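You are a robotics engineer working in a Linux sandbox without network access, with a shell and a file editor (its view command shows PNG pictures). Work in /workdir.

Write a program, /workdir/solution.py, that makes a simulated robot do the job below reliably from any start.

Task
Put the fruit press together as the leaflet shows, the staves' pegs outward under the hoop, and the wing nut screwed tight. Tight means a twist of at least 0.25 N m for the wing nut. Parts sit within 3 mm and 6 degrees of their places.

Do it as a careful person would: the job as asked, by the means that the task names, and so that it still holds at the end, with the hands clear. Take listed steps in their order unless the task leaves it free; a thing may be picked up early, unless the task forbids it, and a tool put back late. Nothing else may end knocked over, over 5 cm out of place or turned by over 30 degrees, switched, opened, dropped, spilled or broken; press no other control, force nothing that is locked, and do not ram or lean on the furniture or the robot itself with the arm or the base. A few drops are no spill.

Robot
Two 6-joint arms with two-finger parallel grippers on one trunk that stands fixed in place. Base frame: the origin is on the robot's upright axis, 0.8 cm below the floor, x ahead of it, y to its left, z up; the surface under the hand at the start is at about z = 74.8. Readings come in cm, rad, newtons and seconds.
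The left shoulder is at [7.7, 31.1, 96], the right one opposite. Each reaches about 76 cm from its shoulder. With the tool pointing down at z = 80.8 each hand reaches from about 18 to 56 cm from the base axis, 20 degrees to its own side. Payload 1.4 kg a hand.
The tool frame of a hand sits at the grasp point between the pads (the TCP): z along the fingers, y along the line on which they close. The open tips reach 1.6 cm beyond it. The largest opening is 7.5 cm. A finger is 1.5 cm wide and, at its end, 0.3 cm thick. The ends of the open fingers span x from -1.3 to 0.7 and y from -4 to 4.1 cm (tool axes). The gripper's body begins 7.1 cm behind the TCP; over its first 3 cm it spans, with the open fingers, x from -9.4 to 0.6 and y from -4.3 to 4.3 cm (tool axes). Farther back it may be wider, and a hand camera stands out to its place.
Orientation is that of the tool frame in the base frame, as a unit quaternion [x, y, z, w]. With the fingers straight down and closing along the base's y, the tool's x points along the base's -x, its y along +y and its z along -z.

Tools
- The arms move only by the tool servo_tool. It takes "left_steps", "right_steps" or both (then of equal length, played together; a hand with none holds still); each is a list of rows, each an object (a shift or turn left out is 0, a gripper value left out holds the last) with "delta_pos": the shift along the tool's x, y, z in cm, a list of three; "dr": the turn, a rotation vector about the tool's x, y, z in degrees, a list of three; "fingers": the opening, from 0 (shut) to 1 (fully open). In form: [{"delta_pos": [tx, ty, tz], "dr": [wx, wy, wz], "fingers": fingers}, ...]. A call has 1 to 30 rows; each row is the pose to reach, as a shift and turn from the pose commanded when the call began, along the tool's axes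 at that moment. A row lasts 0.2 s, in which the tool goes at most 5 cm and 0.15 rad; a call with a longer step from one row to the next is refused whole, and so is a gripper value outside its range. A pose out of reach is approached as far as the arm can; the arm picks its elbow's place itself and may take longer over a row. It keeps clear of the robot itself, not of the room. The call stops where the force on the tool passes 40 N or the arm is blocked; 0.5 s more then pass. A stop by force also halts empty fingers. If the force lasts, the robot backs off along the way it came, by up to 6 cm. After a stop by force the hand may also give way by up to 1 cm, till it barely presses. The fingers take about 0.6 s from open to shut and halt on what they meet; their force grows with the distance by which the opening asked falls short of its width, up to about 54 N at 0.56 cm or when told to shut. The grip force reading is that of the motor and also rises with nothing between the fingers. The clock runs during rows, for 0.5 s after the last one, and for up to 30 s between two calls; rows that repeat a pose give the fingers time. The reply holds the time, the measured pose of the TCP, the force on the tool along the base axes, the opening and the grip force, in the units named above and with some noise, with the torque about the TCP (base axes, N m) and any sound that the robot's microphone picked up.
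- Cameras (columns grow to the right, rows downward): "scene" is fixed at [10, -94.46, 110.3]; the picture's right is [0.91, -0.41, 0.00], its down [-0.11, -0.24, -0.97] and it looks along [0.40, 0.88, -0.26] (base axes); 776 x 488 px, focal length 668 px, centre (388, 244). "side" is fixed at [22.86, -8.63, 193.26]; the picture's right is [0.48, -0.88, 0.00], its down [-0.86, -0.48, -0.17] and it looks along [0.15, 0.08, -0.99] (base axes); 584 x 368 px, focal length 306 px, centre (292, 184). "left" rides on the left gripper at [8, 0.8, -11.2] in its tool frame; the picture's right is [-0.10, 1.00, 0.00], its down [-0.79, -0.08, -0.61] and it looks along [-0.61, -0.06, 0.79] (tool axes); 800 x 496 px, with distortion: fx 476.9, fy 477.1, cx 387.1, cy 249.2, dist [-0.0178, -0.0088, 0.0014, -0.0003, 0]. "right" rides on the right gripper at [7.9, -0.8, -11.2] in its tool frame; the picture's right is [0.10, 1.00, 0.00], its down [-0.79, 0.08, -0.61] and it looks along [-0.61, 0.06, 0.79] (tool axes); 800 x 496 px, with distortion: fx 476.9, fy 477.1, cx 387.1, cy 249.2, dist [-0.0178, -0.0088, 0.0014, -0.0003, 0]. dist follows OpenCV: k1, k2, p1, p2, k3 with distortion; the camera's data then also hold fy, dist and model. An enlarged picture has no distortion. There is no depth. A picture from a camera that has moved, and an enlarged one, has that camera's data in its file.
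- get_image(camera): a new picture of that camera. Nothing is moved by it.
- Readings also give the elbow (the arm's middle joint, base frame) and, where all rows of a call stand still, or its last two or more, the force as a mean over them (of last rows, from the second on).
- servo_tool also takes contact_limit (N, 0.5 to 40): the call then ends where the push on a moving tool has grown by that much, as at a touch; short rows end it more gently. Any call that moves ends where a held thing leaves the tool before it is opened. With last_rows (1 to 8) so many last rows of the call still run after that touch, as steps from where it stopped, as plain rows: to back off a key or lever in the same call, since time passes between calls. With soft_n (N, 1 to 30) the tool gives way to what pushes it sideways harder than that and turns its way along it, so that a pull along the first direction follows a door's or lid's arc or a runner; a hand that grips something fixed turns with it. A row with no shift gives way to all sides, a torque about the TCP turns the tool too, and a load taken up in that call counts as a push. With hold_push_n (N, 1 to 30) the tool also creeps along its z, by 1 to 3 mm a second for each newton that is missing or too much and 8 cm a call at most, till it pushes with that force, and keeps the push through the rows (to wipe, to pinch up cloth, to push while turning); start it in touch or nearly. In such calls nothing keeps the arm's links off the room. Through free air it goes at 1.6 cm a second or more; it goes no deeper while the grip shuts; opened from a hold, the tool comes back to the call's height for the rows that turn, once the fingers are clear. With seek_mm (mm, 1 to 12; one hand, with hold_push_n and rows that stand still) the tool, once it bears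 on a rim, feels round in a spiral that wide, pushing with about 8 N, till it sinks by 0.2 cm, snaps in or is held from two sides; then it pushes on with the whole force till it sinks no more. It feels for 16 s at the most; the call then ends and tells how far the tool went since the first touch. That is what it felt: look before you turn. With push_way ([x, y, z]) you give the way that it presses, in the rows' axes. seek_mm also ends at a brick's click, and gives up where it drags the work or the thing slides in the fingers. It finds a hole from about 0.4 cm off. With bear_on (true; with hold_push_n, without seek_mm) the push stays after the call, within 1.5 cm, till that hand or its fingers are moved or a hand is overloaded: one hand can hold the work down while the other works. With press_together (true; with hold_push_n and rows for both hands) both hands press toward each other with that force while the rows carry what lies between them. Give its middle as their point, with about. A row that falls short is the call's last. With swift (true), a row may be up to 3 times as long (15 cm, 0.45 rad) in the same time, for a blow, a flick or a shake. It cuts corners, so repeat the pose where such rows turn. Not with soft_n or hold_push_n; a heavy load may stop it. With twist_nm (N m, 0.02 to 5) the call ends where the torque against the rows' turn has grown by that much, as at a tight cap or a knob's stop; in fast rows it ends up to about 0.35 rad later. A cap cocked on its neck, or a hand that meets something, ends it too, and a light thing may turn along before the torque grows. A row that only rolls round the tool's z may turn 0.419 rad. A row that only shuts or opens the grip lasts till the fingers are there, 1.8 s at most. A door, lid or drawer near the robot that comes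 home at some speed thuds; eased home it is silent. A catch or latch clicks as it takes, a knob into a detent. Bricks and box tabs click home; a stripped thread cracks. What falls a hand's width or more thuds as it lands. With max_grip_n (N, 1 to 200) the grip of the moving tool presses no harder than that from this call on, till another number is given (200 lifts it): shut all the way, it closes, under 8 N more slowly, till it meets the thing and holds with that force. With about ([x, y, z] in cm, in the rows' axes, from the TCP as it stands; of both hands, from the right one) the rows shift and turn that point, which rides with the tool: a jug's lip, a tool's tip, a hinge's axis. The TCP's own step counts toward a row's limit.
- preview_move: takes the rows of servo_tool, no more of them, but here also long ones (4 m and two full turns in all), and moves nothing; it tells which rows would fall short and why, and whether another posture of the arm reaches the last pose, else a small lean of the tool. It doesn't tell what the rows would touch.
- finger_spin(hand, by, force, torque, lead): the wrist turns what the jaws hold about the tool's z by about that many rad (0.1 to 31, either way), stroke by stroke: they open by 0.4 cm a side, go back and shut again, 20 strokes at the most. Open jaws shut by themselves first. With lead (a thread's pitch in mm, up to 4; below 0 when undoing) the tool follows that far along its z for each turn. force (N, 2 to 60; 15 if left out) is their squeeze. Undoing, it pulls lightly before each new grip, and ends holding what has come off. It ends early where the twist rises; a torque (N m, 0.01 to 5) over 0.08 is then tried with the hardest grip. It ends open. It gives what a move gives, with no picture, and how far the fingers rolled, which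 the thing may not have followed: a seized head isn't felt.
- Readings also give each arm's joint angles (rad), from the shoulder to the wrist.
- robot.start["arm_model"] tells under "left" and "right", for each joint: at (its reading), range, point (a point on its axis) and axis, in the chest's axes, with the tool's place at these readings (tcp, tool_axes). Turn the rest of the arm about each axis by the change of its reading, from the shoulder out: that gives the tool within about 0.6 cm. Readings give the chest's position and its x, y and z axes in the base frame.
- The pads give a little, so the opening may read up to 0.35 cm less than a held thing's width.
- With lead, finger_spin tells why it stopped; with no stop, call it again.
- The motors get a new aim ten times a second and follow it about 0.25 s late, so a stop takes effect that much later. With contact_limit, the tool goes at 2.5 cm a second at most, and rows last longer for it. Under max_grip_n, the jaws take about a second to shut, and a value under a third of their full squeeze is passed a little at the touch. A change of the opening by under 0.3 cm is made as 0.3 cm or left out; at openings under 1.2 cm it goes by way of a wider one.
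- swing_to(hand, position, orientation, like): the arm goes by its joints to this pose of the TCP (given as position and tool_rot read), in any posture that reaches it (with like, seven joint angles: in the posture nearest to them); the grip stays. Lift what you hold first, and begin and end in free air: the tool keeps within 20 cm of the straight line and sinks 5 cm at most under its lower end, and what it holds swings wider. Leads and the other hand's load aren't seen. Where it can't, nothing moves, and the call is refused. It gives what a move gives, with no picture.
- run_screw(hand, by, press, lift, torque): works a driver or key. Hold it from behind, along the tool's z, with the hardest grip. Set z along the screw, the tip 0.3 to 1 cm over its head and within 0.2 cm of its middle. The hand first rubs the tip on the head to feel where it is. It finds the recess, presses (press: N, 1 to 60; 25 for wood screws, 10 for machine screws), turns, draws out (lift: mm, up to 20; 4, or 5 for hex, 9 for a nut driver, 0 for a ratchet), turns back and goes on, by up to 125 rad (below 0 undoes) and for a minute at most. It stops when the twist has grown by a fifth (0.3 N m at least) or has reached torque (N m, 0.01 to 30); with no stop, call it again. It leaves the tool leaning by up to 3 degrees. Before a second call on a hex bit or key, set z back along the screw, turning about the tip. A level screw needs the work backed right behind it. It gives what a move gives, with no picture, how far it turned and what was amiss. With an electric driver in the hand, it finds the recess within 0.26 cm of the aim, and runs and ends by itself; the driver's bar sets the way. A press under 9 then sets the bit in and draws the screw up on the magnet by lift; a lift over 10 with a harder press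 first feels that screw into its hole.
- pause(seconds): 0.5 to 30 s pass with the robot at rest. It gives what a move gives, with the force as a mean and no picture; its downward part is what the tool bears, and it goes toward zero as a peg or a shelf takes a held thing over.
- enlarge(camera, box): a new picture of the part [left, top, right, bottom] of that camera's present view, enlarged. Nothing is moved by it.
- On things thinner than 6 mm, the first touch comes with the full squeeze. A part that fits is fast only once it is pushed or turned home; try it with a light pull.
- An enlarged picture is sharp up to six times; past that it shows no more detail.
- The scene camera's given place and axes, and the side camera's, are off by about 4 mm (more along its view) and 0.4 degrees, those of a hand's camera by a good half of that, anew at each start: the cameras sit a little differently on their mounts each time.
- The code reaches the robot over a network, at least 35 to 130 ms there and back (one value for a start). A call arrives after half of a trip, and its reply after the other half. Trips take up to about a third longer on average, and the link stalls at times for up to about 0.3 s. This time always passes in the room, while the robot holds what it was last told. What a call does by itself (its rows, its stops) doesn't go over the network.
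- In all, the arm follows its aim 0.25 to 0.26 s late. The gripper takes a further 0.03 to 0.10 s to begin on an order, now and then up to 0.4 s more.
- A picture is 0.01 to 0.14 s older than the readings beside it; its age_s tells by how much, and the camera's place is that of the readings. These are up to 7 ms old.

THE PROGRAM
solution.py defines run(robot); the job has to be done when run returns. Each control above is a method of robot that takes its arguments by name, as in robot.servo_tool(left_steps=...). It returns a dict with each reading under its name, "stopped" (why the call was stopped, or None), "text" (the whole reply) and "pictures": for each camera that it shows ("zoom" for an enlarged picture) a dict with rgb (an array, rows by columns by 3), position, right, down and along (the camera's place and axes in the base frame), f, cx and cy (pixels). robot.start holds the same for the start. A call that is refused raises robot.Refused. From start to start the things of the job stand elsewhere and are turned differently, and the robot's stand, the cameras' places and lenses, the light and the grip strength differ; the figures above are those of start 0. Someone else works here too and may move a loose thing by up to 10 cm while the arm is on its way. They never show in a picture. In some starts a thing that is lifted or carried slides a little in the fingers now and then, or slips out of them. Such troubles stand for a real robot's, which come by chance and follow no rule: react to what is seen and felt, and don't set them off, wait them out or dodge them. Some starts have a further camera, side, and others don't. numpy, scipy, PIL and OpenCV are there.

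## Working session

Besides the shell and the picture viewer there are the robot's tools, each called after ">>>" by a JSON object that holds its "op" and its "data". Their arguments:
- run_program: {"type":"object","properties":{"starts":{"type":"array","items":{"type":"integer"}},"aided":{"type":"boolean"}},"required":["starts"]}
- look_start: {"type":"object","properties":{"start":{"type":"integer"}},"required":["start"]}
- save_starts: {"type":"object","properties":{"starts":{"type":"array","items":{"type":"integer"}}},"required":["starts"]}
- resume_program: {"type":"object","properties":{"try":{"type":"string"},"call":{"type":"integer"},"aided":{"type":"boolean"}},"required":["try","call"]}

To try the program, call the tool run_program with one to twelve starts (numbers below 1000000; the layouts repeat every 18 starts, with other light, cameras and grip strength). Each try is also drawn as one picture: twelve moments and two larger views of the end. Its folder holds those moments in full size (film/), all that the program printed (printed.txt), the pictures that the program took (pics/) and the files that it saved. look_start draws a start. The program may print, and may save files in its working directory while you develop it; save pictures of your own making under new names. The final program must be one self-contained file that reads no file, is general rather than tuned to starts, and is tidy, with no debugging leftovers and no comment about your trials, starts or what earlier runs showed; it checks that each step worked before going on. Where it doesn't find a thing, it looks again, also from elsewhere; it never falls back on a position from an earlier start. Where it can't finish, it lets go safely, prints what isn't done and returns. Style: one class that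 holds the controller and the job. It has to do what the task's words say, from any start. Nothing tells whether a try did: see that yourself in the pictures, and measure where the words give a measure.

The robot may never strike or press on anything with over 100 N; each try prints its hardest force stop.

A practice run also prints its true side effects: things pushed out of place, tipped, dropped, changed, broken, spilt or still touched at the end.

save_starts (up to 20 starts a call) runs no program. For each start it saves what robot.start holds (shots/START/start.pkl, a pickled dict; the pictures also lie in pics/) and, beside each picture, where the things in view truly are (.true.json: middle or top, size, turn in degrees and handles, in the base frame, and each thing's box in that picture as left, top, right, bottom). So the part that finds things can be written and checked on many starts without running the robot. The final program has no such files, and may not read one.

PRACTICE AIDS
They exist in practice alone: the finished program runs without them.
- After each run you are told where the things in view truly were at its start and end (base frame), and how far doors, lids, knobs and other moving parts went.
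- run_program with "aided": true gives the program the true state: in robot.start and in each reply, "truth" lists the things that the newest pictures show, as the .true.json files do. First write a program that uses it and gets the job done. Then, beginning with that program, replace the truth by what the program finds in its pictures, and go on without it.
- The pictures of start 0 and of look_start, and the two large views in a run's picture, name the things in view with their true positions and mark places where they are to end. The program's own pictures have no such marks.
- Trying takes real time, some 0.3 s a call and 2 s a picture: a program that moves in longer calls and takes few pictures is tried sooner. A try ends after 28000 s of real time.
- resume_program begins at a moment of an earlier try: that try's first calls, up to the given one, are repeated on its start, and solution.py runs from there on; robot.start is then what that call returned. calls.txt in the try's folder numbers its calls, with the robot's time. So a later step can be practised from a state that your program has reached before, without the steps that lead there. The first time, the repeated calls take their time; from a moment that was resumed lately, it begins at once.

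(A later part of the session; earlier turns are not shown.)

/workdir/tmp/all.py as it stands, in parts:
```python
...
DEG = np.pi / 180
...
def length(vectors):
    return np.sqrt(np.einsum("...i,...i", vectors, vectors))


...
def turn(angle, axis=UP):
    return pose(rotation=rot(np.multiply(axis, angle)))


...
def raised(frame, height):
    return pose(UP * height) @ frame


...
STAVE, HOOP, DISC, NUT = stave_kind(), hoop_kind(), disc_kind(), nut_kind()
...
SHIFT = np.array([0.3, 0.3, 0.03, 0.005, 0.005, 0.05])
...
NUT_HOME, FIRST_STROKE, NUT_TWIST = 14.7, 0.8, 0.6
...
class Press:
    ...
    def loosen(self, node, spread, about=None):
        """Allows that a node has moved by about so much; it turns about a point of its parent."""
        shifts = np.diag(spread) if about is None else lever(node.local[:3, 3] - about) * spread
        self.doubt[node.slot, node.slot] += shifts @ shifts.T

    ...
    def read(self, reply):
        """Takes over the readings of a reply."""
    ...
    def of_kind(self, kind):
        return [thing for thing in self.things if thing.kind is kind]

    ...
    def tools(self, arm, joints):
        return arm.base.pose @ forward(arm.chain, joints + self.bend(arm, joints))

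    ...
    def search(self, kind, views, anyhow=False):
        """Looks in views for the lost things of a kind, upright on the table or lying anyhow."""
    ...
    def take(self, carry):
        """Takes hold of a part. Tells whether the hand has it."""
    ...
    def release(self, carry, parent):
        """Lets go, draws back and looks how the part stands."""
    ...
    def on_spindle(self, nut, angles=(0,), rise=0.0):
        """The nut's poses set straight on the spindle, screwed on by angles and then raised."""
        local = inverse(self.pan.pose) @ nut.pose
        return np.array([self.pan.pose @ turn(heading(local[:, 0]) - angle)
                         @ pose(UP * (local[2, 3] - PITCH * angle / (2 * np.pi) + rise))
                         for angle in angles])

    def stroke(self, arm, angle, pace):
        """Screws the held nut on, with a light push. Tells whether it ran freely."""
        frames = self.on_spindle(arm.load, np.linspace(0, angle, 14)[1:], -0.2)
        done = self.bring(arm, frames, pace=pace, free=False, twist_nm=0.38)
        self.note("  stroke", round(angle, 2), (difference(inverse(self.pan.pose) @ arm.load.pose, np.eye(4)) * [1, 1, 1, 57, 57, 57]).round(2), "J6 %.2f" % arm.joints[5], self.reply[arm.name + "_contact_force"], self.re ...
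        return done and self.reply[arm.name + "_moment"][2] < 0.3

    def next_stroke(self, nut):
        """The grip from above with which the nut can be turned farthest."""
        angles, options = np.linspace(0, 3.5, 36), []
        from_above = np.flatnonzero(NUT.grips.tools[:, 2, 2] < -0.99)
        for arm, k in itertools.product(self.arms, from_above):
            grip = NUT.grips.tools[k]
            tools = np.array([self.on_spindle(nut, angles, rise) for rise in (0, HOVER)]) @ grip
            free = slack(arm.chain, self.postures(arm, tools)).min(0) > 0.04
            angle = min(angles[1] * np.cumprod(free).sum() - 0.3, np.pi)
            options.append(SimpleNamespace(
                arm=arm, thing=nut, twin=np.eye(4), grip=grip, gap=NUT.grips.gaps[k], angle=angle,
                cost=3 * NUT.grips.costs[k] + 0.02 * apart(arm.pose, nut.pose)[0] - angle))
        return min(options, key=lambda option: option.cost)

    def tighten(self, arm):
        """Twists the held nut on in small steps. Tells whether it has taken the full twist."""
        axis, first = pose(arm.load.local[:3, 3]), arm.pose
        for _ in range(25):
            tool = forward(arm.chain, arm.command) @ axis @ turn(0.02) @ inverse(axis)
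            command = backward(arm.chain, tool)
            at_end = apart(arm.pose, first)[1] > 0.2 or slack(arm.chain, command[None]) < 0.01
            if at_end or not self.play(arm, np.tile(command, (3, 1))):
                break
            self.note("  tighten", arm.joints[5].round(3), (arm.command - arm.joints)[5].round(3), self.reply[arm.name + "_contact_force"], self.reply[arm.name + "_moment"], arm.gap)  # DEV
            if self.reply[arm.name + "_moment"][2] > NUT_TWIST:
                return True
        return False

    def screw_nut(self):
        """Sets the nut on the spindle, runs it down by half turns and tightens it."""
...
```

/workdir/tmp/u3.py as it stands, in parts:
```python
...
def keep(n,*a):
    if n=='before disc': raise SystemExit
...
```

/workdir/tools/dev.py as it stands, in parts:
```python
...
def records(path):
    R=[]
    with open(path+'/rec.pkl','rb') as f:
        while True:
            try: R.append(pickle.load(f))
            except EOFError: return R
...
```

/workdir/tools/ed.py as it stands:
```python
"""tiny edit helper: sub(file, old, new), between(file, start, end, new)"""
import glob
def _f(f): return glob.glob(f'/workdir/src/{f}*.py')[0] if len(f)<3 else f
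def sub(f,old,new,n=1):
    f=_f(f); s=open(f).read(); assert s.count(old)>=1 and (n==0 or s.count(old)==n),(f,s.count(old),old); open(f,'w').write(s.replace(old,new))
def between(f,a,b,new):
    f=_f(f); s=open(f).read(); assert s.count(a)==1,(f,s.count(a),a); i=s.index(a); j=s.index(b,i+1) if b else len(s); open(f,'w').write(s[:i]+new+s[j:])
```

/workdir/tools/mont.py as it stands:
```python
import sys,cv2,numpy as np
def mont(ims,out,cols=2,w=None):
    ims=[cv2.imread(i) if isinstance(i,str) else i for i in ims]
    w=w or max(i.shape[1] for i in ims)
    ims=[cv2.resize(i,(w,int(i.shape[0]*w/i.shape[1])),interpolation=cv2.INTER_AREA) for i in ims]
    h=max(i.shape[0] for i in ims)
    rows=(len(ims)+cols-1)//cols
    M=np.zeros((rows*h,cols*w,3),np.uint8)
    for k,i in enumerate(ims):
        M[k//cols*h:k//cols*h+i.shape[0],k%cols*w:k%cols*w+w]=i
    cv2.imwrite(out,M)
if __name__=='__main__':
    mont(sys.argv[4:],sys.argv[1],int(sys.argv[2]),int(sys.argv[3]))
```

```bash
cd /workdir; cat tools/devtail.py | tail -60; grep CHECKPOINT runs/072_start324/log.txt; grep -c -i -E "SLIP|MISSED" runs/072_start32*/log.txt; python3 - <<'EOF'
import cv2,numpy as np,json
d='/workdir/runs/077_start338/pics/'
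def load(n):
    j=json.load(open(d+f'{n}_zoom.json')); return cv2.imread(d+f'{n}_zoom.png'),j
def to(n,ref):
    a,j=load(n); b,k=load(ref); s=k['f']/j['f']
    return cv2.warpAffine(a,np.array([[s,0,k['cx']-s*j['cx']],[0,s,k['cy']-s*j['cy']]]),a.shape[1::-1])
df=lambda a,b:np.clip(128+2*(cv2.GaussianBlur(to(a,b),(0,0),1).astype(int)-cv2.GaussianBlur(load(b)[0],(0,0),1)),0,255).astype(np.uint8)[:,80:700]
cv2.imwrite('/workdir/tmp/m.jpg',np.hstack([df(1162,1176),df(1192,1207),df(1207,1225)]))
EOF
```

```text
    with open('trace.pkl','ab') as f: pickle.dump(dict(h=h,t=r['t'],chunk=chunk,q=arm.joints,F=r.get(h+'_mean force') or r[h+'_contact_force'],M=r[h+'_moment'],w=r[h+'_width'],g=r[h+'_grasp_force'],load=arm.load.kind.name if arm.load else None),f)
Press.note=_note; Press.debug=_debug; Press.trace=_trace; Press.keep=lambda s,*a:None
class Rec:
    """records all replies so that a run can be replayed offline, or fast-forwarded on resume"""
    def __init__(s,robot,replay=None,upto=0):
        s.r=robot; s.n=0; s.Refused=robot.Refused if robot else KeyError; s.old=open(replay,'rb') if replay else None; s.upto=upto
        s.f=open('rec.pkl','wb') if robot else None
        s.start=s.load()[2] if replay else robot.start; s.save('start',{},s.start); s.truth=s.start.get('truth')
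    def load(s):
        n,k,r=pickle.load(s.old)
        if isinstance(r,dict):
            for p in r.get('pictures',{}).values(): p['rgb']=cv2.imdecode(p['rgb'],1)
        return n,k,r
    def save(s,n,k,r):
        if not s.f: return
        if isinstance(r,dict): r={**r,'pictures':{c:{**p,'rgb':cv2.imencode('.png',np.asarray(p['rgb']))[1]} for c,p in (r.get('pictures') or {}).items()}}
        pickle.dump((n,k,r),s.f); s.f.flush()
    def __getattr__(s,name):
        def f(**k):
            if time.time()-_T0>4500: raise TimeoutError('watchdog')
            if s.old and s.n<s.upto:
                n,k0,r=s.load(); assert n==name,(s.n,n,name)
            else:
                try: r=getattr(s.r,name)(**k)
                except s.Refused as e: r=str(e)
            s.n+=1; s.save(name,k,r)
            if isinstance(r,str): raise s.Refused(r)
            return r
        return f
def run(robot):
    P=Press(Rec(robot))
    try: (experiment if 'experiment' in globals() else Press.work)(P)
    except Exception:
        import traceback; P.note(traceback.format_exc()[-500:],level=0)
    finally: P.note('END real',round(time.time()-_T0),'cpu',round(time.process_time()),level=0)
_KINDS=[PAN,PLATE,BLOCK,DRILLED,STAVE,HOOP,DISC,NUT,RACK,LEAFLET]
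class _Pk(pickle.Pickler):
    def persistent_id(s,o): return next((k.name for k in _KINDS if k is o),None) if type(o) is SimpleNamespace else None
class _Up(pickle.Unpickler):
    def persistent_load(s,n): return next(k for k in _KINDS if k.name==n)
def _keep(s,name,extra=None):
    if name=='survey': return
    if name=='look': extra=[altered(v,drawing=None) for v in extra]
    os.makedirs('st',exist_ok=True)
    with open('st/%d.pkl'%s.robot.n,'wb') as f: _Pk(f).dump(({k:v for k,v in vars(s).items() if k!='robot' and not callable(v)},extra))
    s.note('CHECKPOINT',name,s.robot.n)
Press.keep=_keep
def resume(P,path):
    d,extra=_Up(open(path,'rb')).load(); vars(P).update(d); return extra
if 'RESUME' in open('/workdir/tmp/resume.txt').read():
    def run(robot):
        _,folder,n=open('/workdir/tmp/resume.txt').read().split()
        R=Rec(robot); R.n=int(n); now=R.start
        R.start=Rec(None,'/workdir/runs/%s/rec.pkl'%folder).start if os.path.exists('/workdir/runs/%s/rec.pkl'%folder) else pickle.load(open('/workdir/shots/%s/start.pkl'%folder.split('start')[1],'rb')); R.f.seek(0); R.f.truncate(); R.save('start',{},R.start)
        P=Press(R); P.extra=resume(P,'/workdir/runs/%s/st/%s.pkl'%(folder,n))
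        print('resumed',[np.subtract(now[h+'_position'],P.reply[h+'_position']).round(2) for h in('left','right')] if 'left_position' in now else 'pic')
        try: resumed(P)
        except Exception:
            import traceback; P.note(traceback.format_exc()[-500:],level=0)
        finally: P.note('END real',round(time.time()-_T0),'cpu',round(time.process_time()),level=0)
[136|92|127] CHECKPOINT after survey 92
[268|144|146] CHECKPOINT after draw_pan_near 144
[268|144|146] CHECKPOINT before half plate 144
[415|239|175] CHECKPOINT before beech block 239
[440|257|182] CHECKPOINT look 257
[614|377|231] CHECKPOINT before drilled block 377
[648|401|240] CHECKPOINT before stave 401
[1102|697|337] CHECKPOINT before hoop 697
[1148|715|343] CHECKPOINT look 715
[1215|754|365] CHECKPOINT before disc 754
[1248|778|374] CHECKPOINT after build_up 778
[1629|997|435] CHECKPOINT after screw_nut 997
[1633|999|435] CHECKPOINT end 999
runs/072_start321/log.txt:0
runs/072_start322/log.txt:0
runs/072_start323/log.txt:0
runs/072_start324/log.txt:1
runs/072_start325/log.txt:0
runs/072_start326/log.txt:0
```

View /workdir/tmp/m.jpg

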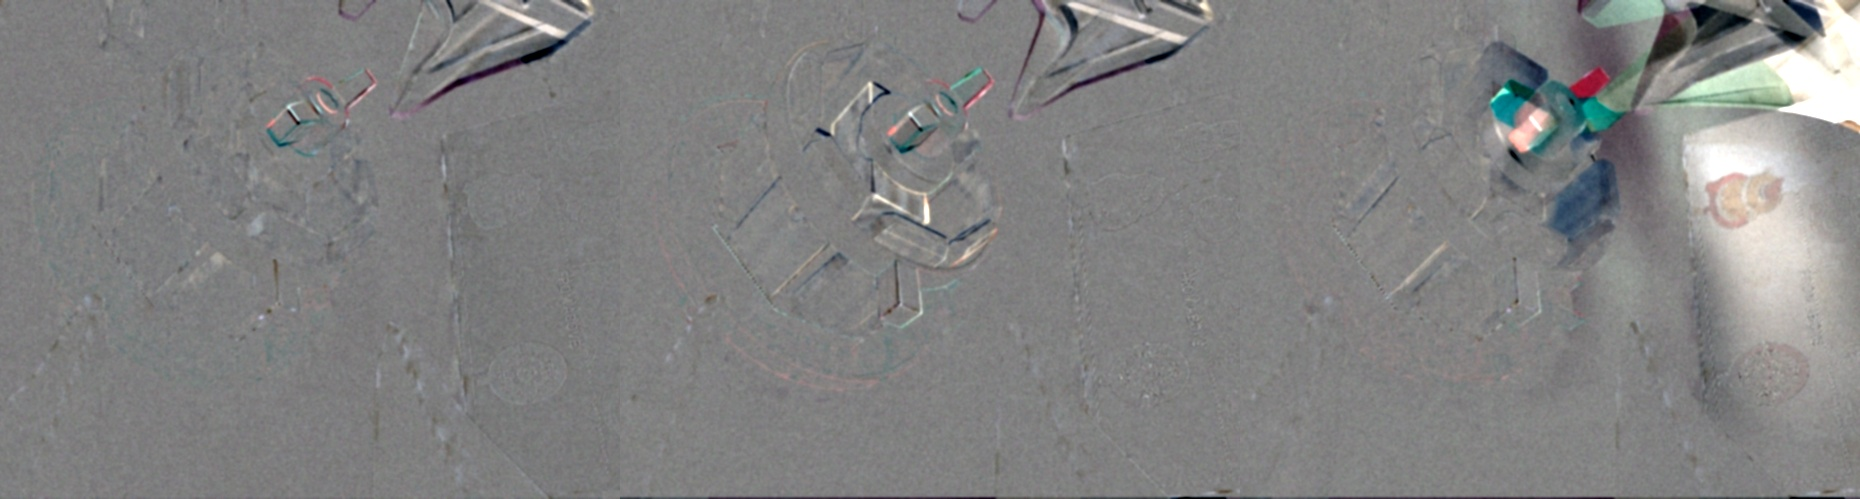

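```bash
cd /workdir; cat > exp/r6.py <<'EOF'
def resumed(P):
    note=P.note; last={}
    def tr():
        T={}
        for cam in P.cameras:
            if cam in('left','right') and length((P.cameras[cam].pose-P.pan.pose)[:2,3])>14: continue
            r=P.robot.get_image(camera=cam)['truth']
            if not last: print(str(r)[:500]); last[0]=1
            for t in (r if isinstance(r,list) else sum([v for v in r.values() if isinstance(v,list)],[])):
                n=t.get('name','')
                if any(k in n for k in('disc','block','pan','nut')): T[n[:4]+str([v for k,v in t.items() if k in('centre','middle','turn','turn_deg','yaw_deg','yaw','turned')]).replace(' ','')]=1
        return ' '.join(sorted(T))
    def n(*a,level=1):
        note(*a,level=level)
        if a[0]=='nut' and a[1][2]<15.02: print(P.robot.n,a[1][[2,5]],tr())
    P.note=n
    P.screw_nut()
EOF
cat tools/truth.py | head -20; head -c 500 shots/0/pics/*scene*.true.json; grep -E "CHECKPOINT after build|\] nut" runs/072_start322/log.txt | cut -c1-90
```

```text
import json,glob
def truth(i):
    T={}
    for f in glob.glob(f'/workdir/shots/{i}/pics/*.true.json'):
        for t in json.load(open(f))['things']:
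            T[(t['name'],tuple(t['centre']))]=t
    return sorted(T.values(),key=lambda t:t['name'])
{"time_s": 0.0, "things": [{"name": "press pan", "centre": [45.4, -2.7, 82.3], "size": [19.2, 21.8, 15.0], "yaw": 3.0, "tilt": 0, "foot_top_z": [74.8, 89.8], "box": [284, 207, 409, 321]}, {"name": "oak stave", "centre": [47.9, 25.9, 79.8], "size": [3.8, 1.9, 10.0], "yaw": -79.0, "tilt": 0, "foot_top_z": [74.8, 84.8], "box": [302, 203, 318, 258]}, {"name": "oak stave", "centre": [32.5, 25.3, 79.8], "size": [3.8, 1.9, 10.0], "yaw": -13.0, "tilt": 0, "foot_top_z": [74.8, 84.8], "box": [215, 211, 23[1079|677|337] CHECKPOINT after build_up 677
[1079|677|337] nut [31.1  21.79  1.5   1.58  0.32  8.85] False
[1120|702|346] nut [   0.02   -0.01   15.72    0.15   -0.46 -104.29] False
[1145|715|350] nut [ 0.01 -0.02 15.64  0.44  0.67 76.04] False
[1169|728|354] nut [   0.02   -0.     15.55   -0.74    0.67 -101.99] False
[1192|741|358] nut [ 0.02 -0.   15.47  0.7   0.75 78.28] False
[1215|754|362] nut [  0.02  -0.01  15.38  -0.77   0.65 -99.41] False
[1239|767|366] nut [ 0.02 -0.01 15.3   0.66  0.7  81.17] False
[1263|780|370] nut [  0.03  -0.01  15.21  -0.66   0.44 -96.67] False
[1286|793|374] nut [ 0.03 -0.01 15.12  0.38  0.68 83.56] False
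[1309|806|378] nut [  0.03  -0.    15.04  -0.61   0.3  -94.19] False
[1333|819|382] nut [ 0.03  0.   14.95  0.46  0.69 86.01] False
[1356|832|386] nut [  0.02   0.01  14.86  -0.79   0.65 -91.86] False
[1389|847|390] nut [ 0.03 -0.01 14.78  0.48  0.86 87.92] False
[1428|867|394] nut [  0.02  -0.01  14.69  -0.62   0.21 -82.78] True
```

```bash
cd /workdir; sed -i "s/if not last: print(str(r)\[:500\]); last\[0\]=1/pass/" exp/r6.py; ./res 072_start322 677 exp/r6.py; sed -n 675,679p runs/072_start322/calls.txt
```

```text
2753 lines
675 1079.8 s get_image
676 1079.9 s enlarge
677 1079.9 s enlarge
678 1085.2 s servo_tool
679 1086.8 s servo_tool
```

>>> {"op": "resume_program", "data": {"try": "072_start322", "call": 677, "aided": true}}

```text
start 322: the program ran to its end; ended at 1444 s after 216 calls; force stops 0; side effects: none; picture: runs/081_start322/film.png
truly, at the start (base frame, cm): press pan middle [50.6, -6.3, 81.1], turned -85.0 degrees; oak stave middle [33.3, 40.4, 78.6], turned -80.0 degrees; oak stave middle [31.7, 13.9, 78.6], turned 15.0 degrees; oak stave middle [29.9, 22.4, 78.6], turned 115.0 degrees; oak stave middle [34.3, -0.3, 78.6], turned -137.0 degrees; oak stave middle [40.8, 32.4, 79.0], turned -85.0 degrees; oak stave middle [58.5, 8.6, 78.6], turned 106.0 degrees; oak stave middle [44.7, 6.9, 78.6], turned 0.0 degrees; oak stave middle [32.0, 5.8, 78.6], turned -35.0 degrees; steel hoop middle [65.9, 25.5, 74.4], turned 90.0 degrees; half plate middle [37.1, -25.8, 75.5], turned 174.0 degrees; beech block middle [48.1, -22.3, 75.6], turned -152.0 degrees; half plate middle [44.9, -48.8, 75.5], turned 133.0 degrees; beech block middle [63.8, -33.4, 75.6], turned -178.0 degrees; drilled block middle [44.5, -35.1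, 75.4], turned -9.0 degrees; iron disc middle [56.7, -21.6, 74.2], turned 13.0 degrees
truly, at the end (base frame, cm): press pan middle [37.7, -7.8, 81.1], turned -95.0 degrees; oak stave middle [34.9, -3.0, 81.6], turned -140.0 degrees; oak stave middle [43.0, -12.7, 81.6], turned 40.0 degrees; oak stave middle [39.6, -1.6, 81.6], turned 175.0 degrees; oak stave middle [43.8, -3.9, 81.6], turned 130.0 degrees; oak stave middle [32.7, -7.4, 81.6], turned -95.0 degrees; oak stave middle [38.5, -14.2, 81.6], turned -5.0 degrees; oak stave middle [34.2, -11.9, 81.6], turned -50.0 degrees; oak stave middle [45.2, -8.5, 81.6], turned 85.0 degrees; steel hoop middle [38.9, -7.8, 84.6], turned -95.0 degrees; half plate middle [41.6, -8.1, 78.4], turned -95.0 degrees; beech block middle [39.2, -6.0, 80.0], turned 84.0 degrees; half plate middle [36.6, -7.6, 78.4], turned 85.0 degrees; beech block middle [38.9, -9.8, 80.0], turned -95.0 degrees; drilled block middle [38.9, -7.9, 83.8], turned 85.0 degrees; iron disc middle [38.9, -7.9, 86.2], turned -17.0 degrees
resumed [array([-0.01,  0.01,  0.01]), array([-0.03, -0.01,  0.  ])]
677 [1.5  8.85] beec[[38.9,-9.8,80.0],-95.0] beec[[39.2,-6.0,80.0],84.0] dril[[38.9,-7.9,83.8],85.0] iron[[38.9,-7.9,86.2],-17.0] pres[[37.7,-7.8,81.1],-95.0]
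832 [14.95 80.83] beec[[38.9,-9.8,80.0],-95.0] beec[[39.2,-6.0,80.0],84.0] dril[[38.9,-7.9,83.8],85.0] iron[[38.9,-7.9,86.2],-17.0] pres[[37.7,-7.8,81.1],-95.0]
848 [ 14.86 -97.4 ] beec[[38.9,-9.8,80.0],-95.0] beec[[39.2,-6.0,80.0],84.0] dril[[38.9,-7.9,83.8],85.0] iron[[38.9,-7.9,86.2],-17.0] pres[[37.7,-7.8,81.1],-95.0]
867 [14.77 82.27] beec[[38.9,-9.8,80.0],-95.0] beec[[39.2,-6.0,80.0],84.0] dril[[38.9,-7.9,83.8],85.0] iron[[38.9,-7.9,86.2],-17.0] pres[[37.7,-7.8,81.1],-95.0]
[1443|890|60] nut [  0.02  -0.02  14.7   -0.84   0.41 -85.1 ] True
890 [ 14.7 -85.1] beec[[38.9,-9.8,80.0],-95.0] beec[[39.2,-6.0,80.0],84.0] dril[[38.9,-7.9,83.8],85.0] iron[[38.9,-7.9,86.2],-17.0] pres[[37.7,-7.8,81.1],-95.0]
[1443|893|60] END real 1423 cpu 15
```

```bash
cd /workdir; python3 - <<'EOF'
s=open('exp/r6.py').read()
s=s.replace("if a[0]=='nut' and a[1][2]<15.02: print(P.robot.n,a[1][[2,5]],tr())","if a[0]=='nut' and 10<a[1][2]<15.6: print(P.robot.n,a[1][[2,5]],tr())")
s=s.replace("    P.screw_nut()\n",'''    ns,st=P.next_stroke,P.stroke; k=[0]
    F={3:(6,0,0),4:(0,6,0),5:(0,-10,0),6:(-10,0,0)}
    def next_stroke(nut):
        c=ns(nut); k[0]+=1; h=nut.local[2,3]
        if h<15.0:
            low=h-14.7+.52+(0 if h>14.9 else .15); c.grip=raised(c.grip,-low); print('lower',round(low,2))
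        return c
    def stroke(arm,*a):
        arm.force=np.array(F.get(k[0],(0,0,0)),float); p0=arm.pose
        r=st(arm,*a); 
        if k[0] in F: print('force',arm.force,(arm.pose-p0)[:3,3].round(1),P.reply[arm.name+'_contact_force'])
        arm.force=np.zeros(3); return r
    P.next_stroke,P.stroke=next_stroke,stroke
    P.screw_nut()
''')
open('exp/r7.py','w').write(s)
EOF
./res 072_start322 677 exp/r7.py
```

```text
2766 lines
```

>>> {"op": "resume_program", "data": {"try": "072_start322", "call": 677, "aided": true}}

```text
start 322: the program ran to its end; ended at 1806 s after 468 calls; force stops 0; side effects: none; picture: runs/082_start322/film.png
truly, at the start (base frame, cm): press pan middle [50.6, -6.3, 81.1], turned -85.0 degrees; oak stave middle [33.3, 40.4, 78.6], turned -80.0 degrees; oak stave middle [31.7, 13.9, 78.6], turned 15.0 degrees; oak stave middle [29.9, 22.4, 78.6], turned 115.0 degrees; oak stave middle [34.3, -0.3, 78.6], turned -137.0 degrees; oak stave middle [40.8, 32.4, 79.0], turned -85.0 degrees; oak stave middle [58.5, 8.6, 78.6], turned 106.0 degrees; oak stave middle [44.7, 6.9, 78.6], turned 0.0 degrees; oak stave middle [32.0, 5.8, 78.6], turned -35.0 degrees; steel hoop middle [65.9, 25.5, 74.4], turned 90.0 degrees; half plate middle [37.1, -25.8, 75.5], turned 174.0 degrees; beech block middle [48.1, -22.3, 75.6], turned -152.0 degrees; half plate middle [44.9, -48.8, 75.5], turned 133.0 degrees; beech block middle [63.8, -33.4, 75.6], turned -178.0 degrees; drilled block middle [44.5, -35.1, 75.4], turned -9.0 degrees; iron disc middle [56.7, -21.6, 74.2], turned 13.0 degrees
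truly, at the end (base frame, cm): press pan middle [42.5, -9.3, 81.1], turned 114.0 degrees; oak stave middle [47.3, -12.0, 81.6], turned 69.0 degrees; oak stave middle [35.5, -7.6, 81.7], turned -110.0 degrees; oak stave middle [43.9, -15.6, 81.6], turned 24.0 degrees; oak stave middle [39.1, -15.7, 81.7], turned -21.0 degrees; oak stave middle [47.0, -7.2, 81.6], turned 114.0 degrees; oak stave middle [38.8, -4.1, 81.6], turned -155.0 degrees; oak stave middle [43.5, -4.0, 81.6], turned 159.0 degrees; oak stave middle [35.7, -12.4, 81.7], turned -66.0 degrees; steel hoop middle [41.5, -9.8, 84.6], turned 115.0 degrees; half plate middle [38.9, -10.8, 78.4], turned 112.0 degrees; beech block middle [41.8, -12.1, 80.0], turned -75.0 degrees; half plate middle [43.7, -8.9, 78.4], turned -67.0 degrees; beech block middle [40.8, -7.7, 80.0], turned 105.0 degrees; drilled block middle [41.4, -9.9, 83.8], turned -93.0 degrees; iron disc middle [41.3, -9.8, 86.2], turned 40.0 degrees
80.0],-95.0] beec[[39.2,-6.0,80.0],84.0] dril[[38.9,-7.9,83.8],85.0] iron[[38.9,-7.9,86.2],-17.0] pres[[37.7,-7.8,81.1],-95.0]
force [  0. -10.   0.] [ 0.3 -0.1 -0.1] [6.0, 11.5, -0.1]
813 [  15.53 -134.4 ] beec[[38.9,-9.8,80.0],-95.0] beec[[39.2,-6.0,80.0],84.0] dril[[38.9,-7.9,83.8],85.0] iron[[38.9,-7.9,86.2],-17.0] pres[[37.7,-7.8,81.1],-95.0]
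force [-10.   0.   0.] [-0.1 -0.   0.1] [1.8, 3.1, 2.6]
842 [  15.52 -152.24] beec[[38.9,-9.8,80.0],-95.0] beec[[39.2,-6.0,80.0],84.0] dril[[38.9,-7.9,83.8],85.0] iron[[38.9,-7.9,86.2],-17.0] pres[[37.7,-7.8,81.1],-95.0]
871 [15.45 49.28] beec[[38.9,-9.8,80.0],-95.0] beec[[39.2,-6.0,80.0],84.0] dril[[38.9,-7.9,83.8],85.0] iron[[38.9,-7.9,86.2],-17.0] pres[[37.7,-7.8,81.1],-95.0]
888 [  15.36 -129.3 ] beec[[38.9,-9.8,80.0],-95.0] beec[[39.2,-6.0,80.0],84.0] dril[[38.9,-7.9,83.8],85.0] iron[[38.9,-7.9,86.2],-17.0] pres[[37.7,-7.8,81.1],-95.0]
904 [15.27 51.14] beec[[38.9,-9.8,80.0],-95.0] beec[[39.2,-6.0,80.0],84.0] dril[[38.9,-7.9,83.8],85.0] iron[[38.9,-7.9,86.2],-17.0] pres[[37.7,-7.8,81.1],-95.0]
920 [  15.19 -127.43] beec[[38.9,-9.8,80.0],-95.0] beec[[39.2,-6.0,80.0],84.0] dril[[38.9,-7.9,83.8],85.0] iron[[38.9,-7.9,86.2],-17.0] pres[[37.7,-7.8,81.1],-95.0]
936 [15.1  52.05] beec[[38.9,-9.8,80.0],-95.0] beec[[39.2,-6.0,80.0],84.0] dril[[38.9,-7.9,83.8],85.0] iron[[38.9,-7.9,86.2],-17.0] pres[[37.7,-7.8,81.1],-95.0]
952 [  15.01 -126.76] beec[[38.9,-9.8,80.0],-95.0] beec[[39.2,-6.0,80.0],84.0] dril[[38.9,-7.9,83.8],85.0] iron[[38.9,-7.9,86.2],-17.0] pres[[37.7,-7.8,81.1],-95.0]
968 [14.93 52.7 ] beec[[38.9,-9.8,80.0],-95.0] beec[[39.2,-6.0,80.0],84.0] dril[[38.9,-7.9,83.8],85.0] iron[[38.9,-7.9,86.2],-17.0] pres[[37.7,-7.8,81.1],-95.0]
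lower 0.75
984 [  14.84 -127.38] beec[[38.8,-9.8,80.0],-97.0] beec[[39.3,-5.9,80.0],82.0] dril[[38.9,-7.8,83.8],78.0] iron[[38.9,-8.0,86.2],-54.0] pres[[37.7,-7.8,81.1],-95.0]
lower 0.81
1013 [14.75 38.07] beec[[38.5,-10.0,80.0],-102.0] beec[[39.6,-5.7,80.0],77.0] dril[[38.9,-7.8,83.8],63.0] iron[[38.9,-7.9,86.2],-128.0] pres[[37.7,-7.8,81.1],-95.0]
lower 0.72
[1603|1042|76] LOOK FOR drilled block [39. -8.  3.] 4
1050 [  14.68 -144.81] beec[[38.4,-10.0,80.0],-104.0] beec[[39.7,-5.7,80.0],75.0] dril[[39.0,-7.8,83.8],58.0] iron[[39.0,-7.9,86.2],-169.0] pres[[37.7,-7.8,81.1],-95.0]
lower 0.65
[1652|1068|95] LOOK FOR hoop [39. -8.  3.] 4
[1805|1145|132] ecent call last):
  File "solution.py", line 2733, in run
    try: resumed(P)
         ~~~~~~~
[1805|1145|132] END real 1375 cpu 66
```

```bash
cd /workdir; grep -n -E "stroke|tighten|\] nut|follow|gripped|STOP|stop|LOOK|found" runs/082_start322/log.txt | sed -n '/|1013|/,/|1068|/p' | cut -c1-165 | head -60; sed -n '/def play/,/def line/p' src/g_motion.py | grep -v DEV
```

```text
368:[1556|1013|72] nut [-0.   -0.   14.75  0.66  0.46 38.07] False
370:[1565|1018|72]    follow right [ 2. -5.  2. -3. -1.  7.] [  8. -32.  18. -19. -17. -10.] [-0.07  0.08  0.12]
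373:[1567|1020|73]    follow right [ 1. -5.  8. -4.  4.  4.] [  8.  24.  18. -19.  11.  -2.] [-0.07 -0.09  0.02]
375:[1569|1021|73]   gripped 2.67 2.8 54.7
376:[1585|1025|73]    follow right [  7.  -4.  -9.   7.  10. -16.] [  8. -31.  16. -18. -16.  16.] [-0.02  0.12  0.33]
377:[1585|1025|73]   stroke 3.0 [  -0.18   -0.08   14.82    0.44    0.54 -131.64] J6 1.73 [7.8, 4.1, 1.3] [-0.57, 0.37, 0.3] 2.65
378:[1586|1026|73]   tighten 1.743 0.035 [7.9, 4.3, 2.2] [-0.69, 0.49, 0.33] 2.65
379:[1587|1027|73]   tighten 1.767 0.031 [8.8, 4.6, 2.2] [-0.75, 0.49, 0.33] 2.65
380:[1588|1028|73]   tighten 1.786 0.032 [7.7, 4.8, 1.6] [-0.7, 0.44, 0.35] 2.67
381:[1590|1029|73]   tighten 1.805 0.034 [6.2, 2.9, 1.2] [-0.5, 0.19, 0.27] 2.65
382:[1591|1030|73]   tighten 1.828 0.031 [7.5, 3.3, 0.5] [-0.52, 0.28, 0.35] 2.67
383:[1592|1031|73]   tighten 1.847 0.033 [7.8, 3.3, 1.0] [-0.54, 0.36, 0.35] 2.67
384:[1593|1032|73]   tighten 1.872 0.029 [8.1, 3.2, 1.7] [-0.57, 0.38, 0.33] 2.67
385:[1594|1033|73]   tighten 1.887 0.035 [7.5, 3.1, 2.0] [-0.51, 0.39, 0.34] 2.67
386:[1595|1034|73]   tighten 1.908 0.034 [8.8, 3.3, 1.5] [-0.54, 0.37, 0.36] 2.67
387:[1597|1035|73]   tighten 1.93 0.033 [7.2, 2.5, 1.8] [-0.41, 0.2, 0.38] 2.67
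388:[1598|1036|73]   tighten 1.95 0.034 [8.1, 3.2, 1.5] [-0.39, 0.22, 0.35] 2.67
389:[1603|1039|73]    follow right [-5.  5. -5.  5. -2. -2.] [ -2. -31. -26.  18.  -5.  -3.] [ 0.08 -0.12 -0.07]
394:[1603|1042|76] LOOK FOR drilled block [39. -8.  3.] 4
396:[1605|1043|76]    follow right [-0.  8. -6.  2. -1.  5.] [  8.  25. -25.  16.  19. -10.] [ 0.1   0.07 -0.14]
399:[1609|1045|77]    follow right [10. -3.  3. -7.  6. 10.] [ -1. -32.  16. -18. -17. -10.] [-0.09  0.3  -0.01]
402:[1613|1047|78]    follow right [11. -0.  5. -5.  6. 10.] [ -1.  25. -23.  16. -17. -10.] [-0.18  0.3  -0.11]
413:[1613|1050|85]   found [38.6 -7.5 10.2] [-0. -0.  1.] [0.67 0.2 ]
414:[1613|1050|85] nut [   0.01   -0.01   14.68   -0.31    0.74 -144.81] False
416:[1624|1054|85]    follow right [-2.  4. -6.  4.  2.  1.] [  8.  25. -23. -16.  19.  16.] [ 0.11 -0.05  0.02]
419:[1627|1056|86]    follow right [ 0.  1. -2.  2.  0.  1.] [  8.  25.  16. -17.  19.  16.] [-0.01  0.   -0.01]
421:[1629|1057|86]   gripped 2.69 2.8 55.0
422:[1645|1061|86]    follow right [  -8.  -22.  -16.  -45.  115. -152.] [  8. -32.  16. -18. -16.  15.] [ 1.96 -1.42  0.88]
423:[1645|1061|86]   stroke 3.0 [ 1.18  2.13 15.3   5.59 -6.26 51.98] J6 1.62 [10.2, -1.7, 3.8] [-0.66, 0.31, 1.57] 2.92
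424:[1646|1062|86]   tighten 1.641 0.17 [11.4, -1.7, 4.0] [-0.73, 0.29, 1.67] 2.92
425:[1652|1065|86]    follow right [-1.  2.  0. -1.  1. -1.] [ -1. -32. -23.  17.  -8.   5.] [ 0.03 -0.06 -0.08]
447:[1652|1068|95] LOOK FOR hoop [39. -8.  3.] 4
    def play(self, arm, commands, gap=None, **options):
        """Sends joint commands as rows. Tells whether the arm did them all."""
        for first in range(0, len(commands), 20):
            chunk = commands[first:first + 20]
            steps = inverse(forward(arm.chain, arm.command)) @ forward(arm.chain, chunk)
            rows = [{"delta_pos": step[:3, 3].tolist(), "dr": (rotvec(step[:3, :3]) / DEG).tolist()}
                    for step in steps]
            if gap is not None:
                rows[0]["fingers"] = float(np.clip(gap / FULL_GAP, 0, 1))
            self.read(self.robot.servo_tool(**{arm.name + "_steps": rows}, **options))
            arm.command = chunk[-1]
            if self.reply["stopped"] or "out of reach" in self.reply["text"]:
                for each in self.arms:
                    each.command, each.in_step = each.joints, False
                return False
        return True

    def sag(self, arm, joints):
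        """What the command has to add so that the arm bears its load and exerts its force."""
        torques = np.zeros_like(joints) + 0.01 * arm.force @ jacobian(arm.chain, arm.joints)[:3]
        if arm.load:
            weight = 5, arm.load.kind.mass, apply(arm.chain.tool, arm.load.local[:3, 3])
            torques -= weight_torques(arm.chain, joints, [weight])
        return torques / STIFFNESS

    def follow(self, arm, path, pace=1.0, rest=2, free=True, **options):
        """Goes through postures, with each joint's command ahead by its friction.

        The friction is learnt from where moves through free air end.
        """
        path = np.vstack([arm.joints, path])
        fine = along(path, np.linspace(0, len(path) - 1, 24 * len(path)))
        sag = self.sag(arm, fine)
        leads = [np.clip(arm.command - arm.joints - sag[0], *arm.friction)]
        for step in np.diff(fine, axis=0):
            leads.append(np.clip(leads[-1] + 15 * step, *arm.friction))
        commands = np.vstack([arm.command, fine + sag + leads])
        commands = np.clip(commands, *(arm.chain.limits + (0.005, -0.005)).T)
        done = self.play(arm, paced(arm.chain, commands, pace, rest), **options)
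        if done and free and rest:
            short = np.clip(fine[-1] - arm.joints, -0.01, 0.01)
            arm.friction += 0.2 * (leads[-1] == arm.friction) * short
            arm.in_step &= np.abs(fine[-1] - arm.joints).max() < 0.04
        return done

    def line(self, arm, *tools):
```

```bash
cd /workdir; cat > tmp/u8.py <<'EOF'
from dev import *
import re
R=records('runs/082_start322')
for i in list(range(1036-677,1039-677))+list(range(1056-677,1063-677)):
    n,k,r=R[i]; print(i+677,len(k['right_steps']),r['right_moment'],r['right_contact_force'],r['right_joint angles'][5],r['right_width'],r['stopped'],[round(s['dr'][2],1) for s in k['right_steps'][:6]])
out=[]
for f in sorted(glob.glob('runs/0[4-7]*/log.txt')):
    L=[l for l in open(f) if re.search(r'\] +(nut|stroke|tighten) ',l)]
    N=[i for i,l in enumerate(L) if '] nut' in l]
    if len(N)<3 or 'True' not in L[N[-1]]: continue
    a=[float(re.findall(r'-?\d+\.\d*',L[i].split('nut')[1])[5]) for i in N[-2:]]
    s=L[N[-2]+1]; mz=float(re.findall(r'(-?\d+\.\d+)\] [\d.]+$',s.strip())[0])
    mx=float(re.findall(r'(-?\d+\.\d+)\] [\d.]+$',L[N[-1]-1].strip())[0])
    out.append((round((a[0]-a[1]+10)%360-10),mz,N[-1]-N[-2]-2,mx))
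print(len(out)); print(sorted(out))
EOF
./py tmp/u8.py
```

```text
1036 3 [-0.39, 0.22, 0.35] [8.1, 3.2, 1.5] 1.557 2.67 None [1.1, 1.1, 1.1]
1037 3 [-0.21, 0.17, 0.03] [-0.3, -0.6, 0.6] 1.559 2.65 None [-0.9, -1.6, -1.8]
1038 3 [0.01, -0.08, 0.02] [-0.1, -0.3, 0.0] 1.562 5.14 None [0.0, 0.0, 0.0]
1056 9 [0.0, 0.16, 0.03] [2.1, -0.2, 3.7] 1.56 5.17 None [0.1, 0.1, -0.0, -0.0, -0.0, -0.0]
1057 3 [0.42, -0.27, 0.69] [-1.9, -3.0, 3.5] 1.567 2.69 None [-0.0, -0.0, -0.0]
1058 20 [-0.02, -0.67, 1.57] [-7.8, -1.4, -1.9] 1.541 2.67 None [-1.5, -0.1, 2.6, 5.3, 8.1, 10.8]
1059 20 [-1.01, -0.05, 1.35] [11.6, 8.0, 1.6] 1.578 2.79 None [2.8, 5.6, 8.3, 11.1, 13.9, 16.7]
1060 20 [-0.54, -0.08, 1.61] [9.4, 1.8, 3.8] 1.653 2.92 None [2.8, 5.6, 8.3, 11.1, 13.9, 16.7]
1061 7 [-0.66, 0.31, 1.57] [10.2, -1.7, 3.8] 1.663 2.92 None [2.8, 5.6, 7.9, 9.3, 9.7, 9.7]
1062 3 [-0.73, 0.29, 1.67] [11.4, -1.7, 4.0] 1.663 2.92 None [1.1, 1.1, 1.1]
90
[(7, -0.07, 5, 0.65), (8, -0.18, 7, 0.72), (15, -0.09, 7, 0.74), (15, 0.0, 5, 0.68), (21, 0.0, 4, 0.62), (22, -0.16, 15, 0.63), (22, -0.01, 5, 0.61), (22, 0.01, 5, 0.63), (37, -0.19, 7, 0.7), (46, -0.04, 8, 0.64), (59, -0.1, 7, 0.62), (64, -0.05, 5, 0.61), (66, 0.01, 5, 0.61), (67, -0.07, 6, 0.73), (69, 0.05, 6, 0.74), (69, 0.07, 5, 0.61), (70, -0.1, 5, 0.62), (72, -0.04, 5, 0.63), (72, -0.01, 5, 0.62), (72, 0.04, 6, 0.7), (73, 0.06, 6, 0.72), (74, 0.05, 6, 0.65), (75, -0.03, 6, 0.71), (76, 0.02, 5, 0.62), (77, -0.01, 6, 0.68), (80, -0.03, 6, 0.64), (82, 0.07, 5, 0.62), (84, 0.07, 6, 0.7), (86, -0.07, 5, 0.68), (86, 0.02, 5, 0.62), (91, -0.07, 6, 0.69), (91, -0.01, 5, 0.62), (91, 0.13, 5, 0.63), (92, -0.05, 6, 0.71), (92, 0.01, 5, 0.62), (93, -0.05, 6, 0.65), (94, -0.04, 6, 0.68), (96, -0.05, 5, 0.62), (96, -0.02, 5, 0.65), (97, -0.04, 5, 0.63), (97, -0.04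, 6, 0.71), (97, 0.0, 5, 0.61), (98, -0.04, 5, 0.62), (98, 0.02, 6, 0.67), (99, 0.01, 5, 0.64), (99, 0.06, 5, 0.62), (100, -0.11, 5, 0.62), (100, -0.08, 6, 0.67), (100, -0.07, 6, 0.71), (102, -0.06, 16, 0.66), (110, 0.08, 5, 0.61), (112, -0.08, 5, 0.62), (112, -0.06, 6, 0.78), (113, 0.05, 5, 0.65), (115, -0.07, 6, 0.75), (116, 0.01, 5, 0.65), (117, -0.02, 5, 0.7), (118, -0.13, 5, 0.64), (119, 0.01, 6, 0.78), (120, -0.08, 6, 0.78), (122, 0.04, 6, 0.75), (123, -0.06, 6, 0.71), (131, 0.09, 5, 0.65), (136, 0.02, 5, 0.67), (137, -0.04, 6, 0.67), (137, 0.0, 5, 0.61), (140, -0.11, 6, 0.69), (141, -0.05, 6, 0.7), (142, -0.02, 5, 0.62), (145, -0.17, 6, 0.69), (147, -0.03, 5, 0.64), (147, 0.01, 5, 0.65), (169, -0.08, 5, 0.7), (169, -0.02, 4, 0.62), (169, -0.01, 5, 0.67), (169, 0.03, 5, 0.72), (169, 0.06, 5, 0.65), (171, -0.05, 6, 0.79), (171, 0.04, 5, 0.63), (171, 0.07, 5, 0.65), (172, 0.02, 5, 0.69), (172, 0.05, 5, 0.73), (173, 0.08, 4, 0.65), (178, 0.55, 2, 0.7), (178, 0.61, 1, 0.66), (179, 0.43, 4, 0.61), (181, 0.39, 4, 0.61), (182, 0.38, 6, 0.61), (184, 0.33, 6, 0.63), (184, 0.39, 6, 0.66)]
```

```bash
cd /workdir; cat > tmp/e.py <<'EOF'
from ed import *
sub('k', '''        frames = self.on_spindle(arm.load, np.linspace(0, angle, 14)[1:], -0.2)
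        done =''', '''        if self.twist(arm) > 0.25:
            return False
        frames = self.on_spindle(arm.load, np.linspace(0, angle, 14)[1:], -0.2)
        done =''')
sub('k', 'return done and self.reply[arm.name + "_moment"][2] < 0.3', 'return done and self.twist(arm) < 0.3')
sub('k', 'if self.reply[arm.name + "_moment"][2] > NUT_TWIST:', 'if self.twist(arm) > NUT_TWIST:')
sub('k', '''    def stroke(self, arm, angle, pace):''', '''    def twist(self, arm):
        """The torque against a hand that screws, with the wrist's friction in it."""
        return self.reply[arm.name + "_moment"][2]

    def stroke(self, arm, angle, pace):''')
sub('k', '"""The grip from above with which the nut can be turned farthest."""', '"""The grip from above, well clear of the disc, that can turn the nut farthest."""')
sub('k', 'grip = NUT.grips.tools[k]', 'grip = raised(NUT.grips.tools[k], 0.4)')
EOF
./py tmp/e.py; python3 - <<'EOF'
s=open('/workdir/exp/r6.py').read()
s+='''    P.keep('tight'); nut=P.of_kind(NUT)[0]
    for a in (0,-2,-4,3,-1,1.5):
        c=P.next_stroke(nut); c.grip=turn(a*DEG)@c.grip
        if not P.take(c): print('no take'); continue
        t0,j=P.twist(c.arm),c.arm.joints[5]; r=P.stroke(c.arm,.45,.35); t1=P.twist(c.arm); st=bool(P.reply['stopped']); n0=P.robot.n
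        print(a,'pre',t0,'free',r,'stopped',st,t1,'tight',P.tighten(c.arm),P.robot.n-n0,P.twist(c.arm),'turned',round((c.arm.joints[5]-j)/DEG,1),c.arm.gap)
        P.loosen(P.pan,SHIFT/5); P.release(c,P.pan)
    print(tr())
'''
s=s.replace("a[1][2]<15.02","10<a[1][2]<14.82")
open('/workdir/exp/r8.py','w').write(s)
EOF
./res 072_start322 677 exp/r8.py
```

```text
2767 lines
```

>>> {"op": "resume_program", "data": {"try": "072_start322", "call": 677, "aided": true}}

```text
start 322: the program ran to its end; ended at 1584 s after 313 calls; force stops 0; side effects: none; picture: runs/083_start322/film.png
truly, at the start (base frame, cm): press pan middle [50.6, -6.3, 81.1], turned -85.0 degrees; oak stave middle [33.3, 40.4, 78.6], turned -80.0 degrees; oak stave middle [31.7, 13.9, 78.6], turned 15.0 degrees; oak stave middle [29.9, 22.4, 78.6], turned 115.0 degrees; oak stave middle [34.3, -0.3, 78.6], turned -137.0 degrees; oak stave middle [40.8, 32.4, 79.0], turned -85.0 degrees; oak stave middle [58.5, 8.6, 78.6], turned 106.0 degrees; oak stave middle [44.7, 6.9, 78.6], turned 0.0 degrees; oak stave middle [32.0, 5.8, 78.6], turned -35.0 degrees; steel hoop middle [65.9, 25.5, 74.4], turned 90.0 degrees; half plate middle [37.1, -25.8, 75.5], turned 174.0 degrees; beech block middle [48.1, -22.3, 75.6], turned -152.0 degrees; half plate middle [44.9, -48.8, 75.5], turned 133.0 degrees; beech block middle [63.8, -33.4, 75.6], turned -178.0 degrees; drilled block middle [44.5, -35.1, 75.4], turned -9.0 degrees; iron disc middle [56.7, -21.6, 74.2], turned 13.0 degrees
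truly, at the end (base frame, cm): press pan middle [37.4, -7.3, 81.1], turned -103.0 degrees; oak stave middle [35.2, -2.2, 81.6], turned -147.0 degrees; oak stave middle [42.0, -12.8, 81.6], turned 32.0 degrees; oak stave middle [40.1, -1.3, 81.6], turned 167.0 degrees; oak stave middle [44.0, -4.2, 81.6], turned 122.0 degrees; oak stave middle [32.5, -6.2, 81.6], turned -102.0 degrees; oak stave middle [37.3, -13.7, 81.6], turned -12.0 degrees; oak stave middle [33.4, -11.0, 81.6], turned -57.0 degrees; oak stave middle [44.8, -8.9, 81.6], turned 78.0 degrees; steel hoop middle [38.7, -7.4, 84.6], turned -102.0 degrees; half plate middle [41.2, -8.1, 78.4], turned -103.0 degrees; beech block middle [39.1, -5.6, 80.0], turned 77.0 degrees; half plate middle [36.3, -6.9, 78.4], turned 77.0 degrees; beech block middle [38.3, -9.4, 80.0], turned -102.0 degrees; drilled block middle [38.6, -7.5, 83.8], turned 77.0 degrees; iron disc middle [38.6, -7.5, 86.2], turned -24.0 degrees
resumed [array([-0.01,  0.01,  0.01]), array([-0.03, -0.01,  0.  ])]
863 [14.78 88.28] beec[[38.9,-9.8,80.0],-95.0] beec[[39.2,-6.0,80.0],84.0] dril[[38.9,-7.9,83.8],85.0] iron[[38.9,-7.9,86.2],-17.0] pres[[37.7,-7.8,81.1],-95.0]
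[1448|886|60] nut [  0.04  -0.01  14.7   -0.67   0.43 -82.  ] True
886 [ 14.7 -82. ] beec[[38.9,-9.8,80.0],-95.0] beec[[39.2,-6.0,80.0],84.0] dril[[38.9,-7.9,83.8],85.0] iron[[38.9,-7.9,86.2],-17.0] pres[[37.7,-7.8,81.1],-95.0]
0 pre -0.04 free False stopped True 0.07 tight True 4 0.62 turned 0.8 2.65
-2 pre -0.03 free False stopped True 0.13 tight True 4 0.63 turned 0.4 2.65
-4 pre 0.2 free False stopped False 1.44 tight True 1 1.49 turned 17.9 2.83
3 pre -0.18 free False stopped True 0.0 tight True 5 0.69 turned 3.3 2.65
-1 pre 0.12 free False stopped False 1.43 tight True 1 1.43 turned 19.8 2.81
1.5 pre -0.12 free False stopped True 0.08 tight True 5 0.74 turned 3.0 2.65
beec[[38.3,-9.4,80.0],-102.0] beec[[39.1,-5.6,80.0],77.0] dril[[38.6,-7.5,83.8],77.0] iron[[38.6,-7.5,86.2],-24.0] pres[[37.4,-7.3,81.1],-103.0]
[1579|990|96] END real 820 cpu 27
```

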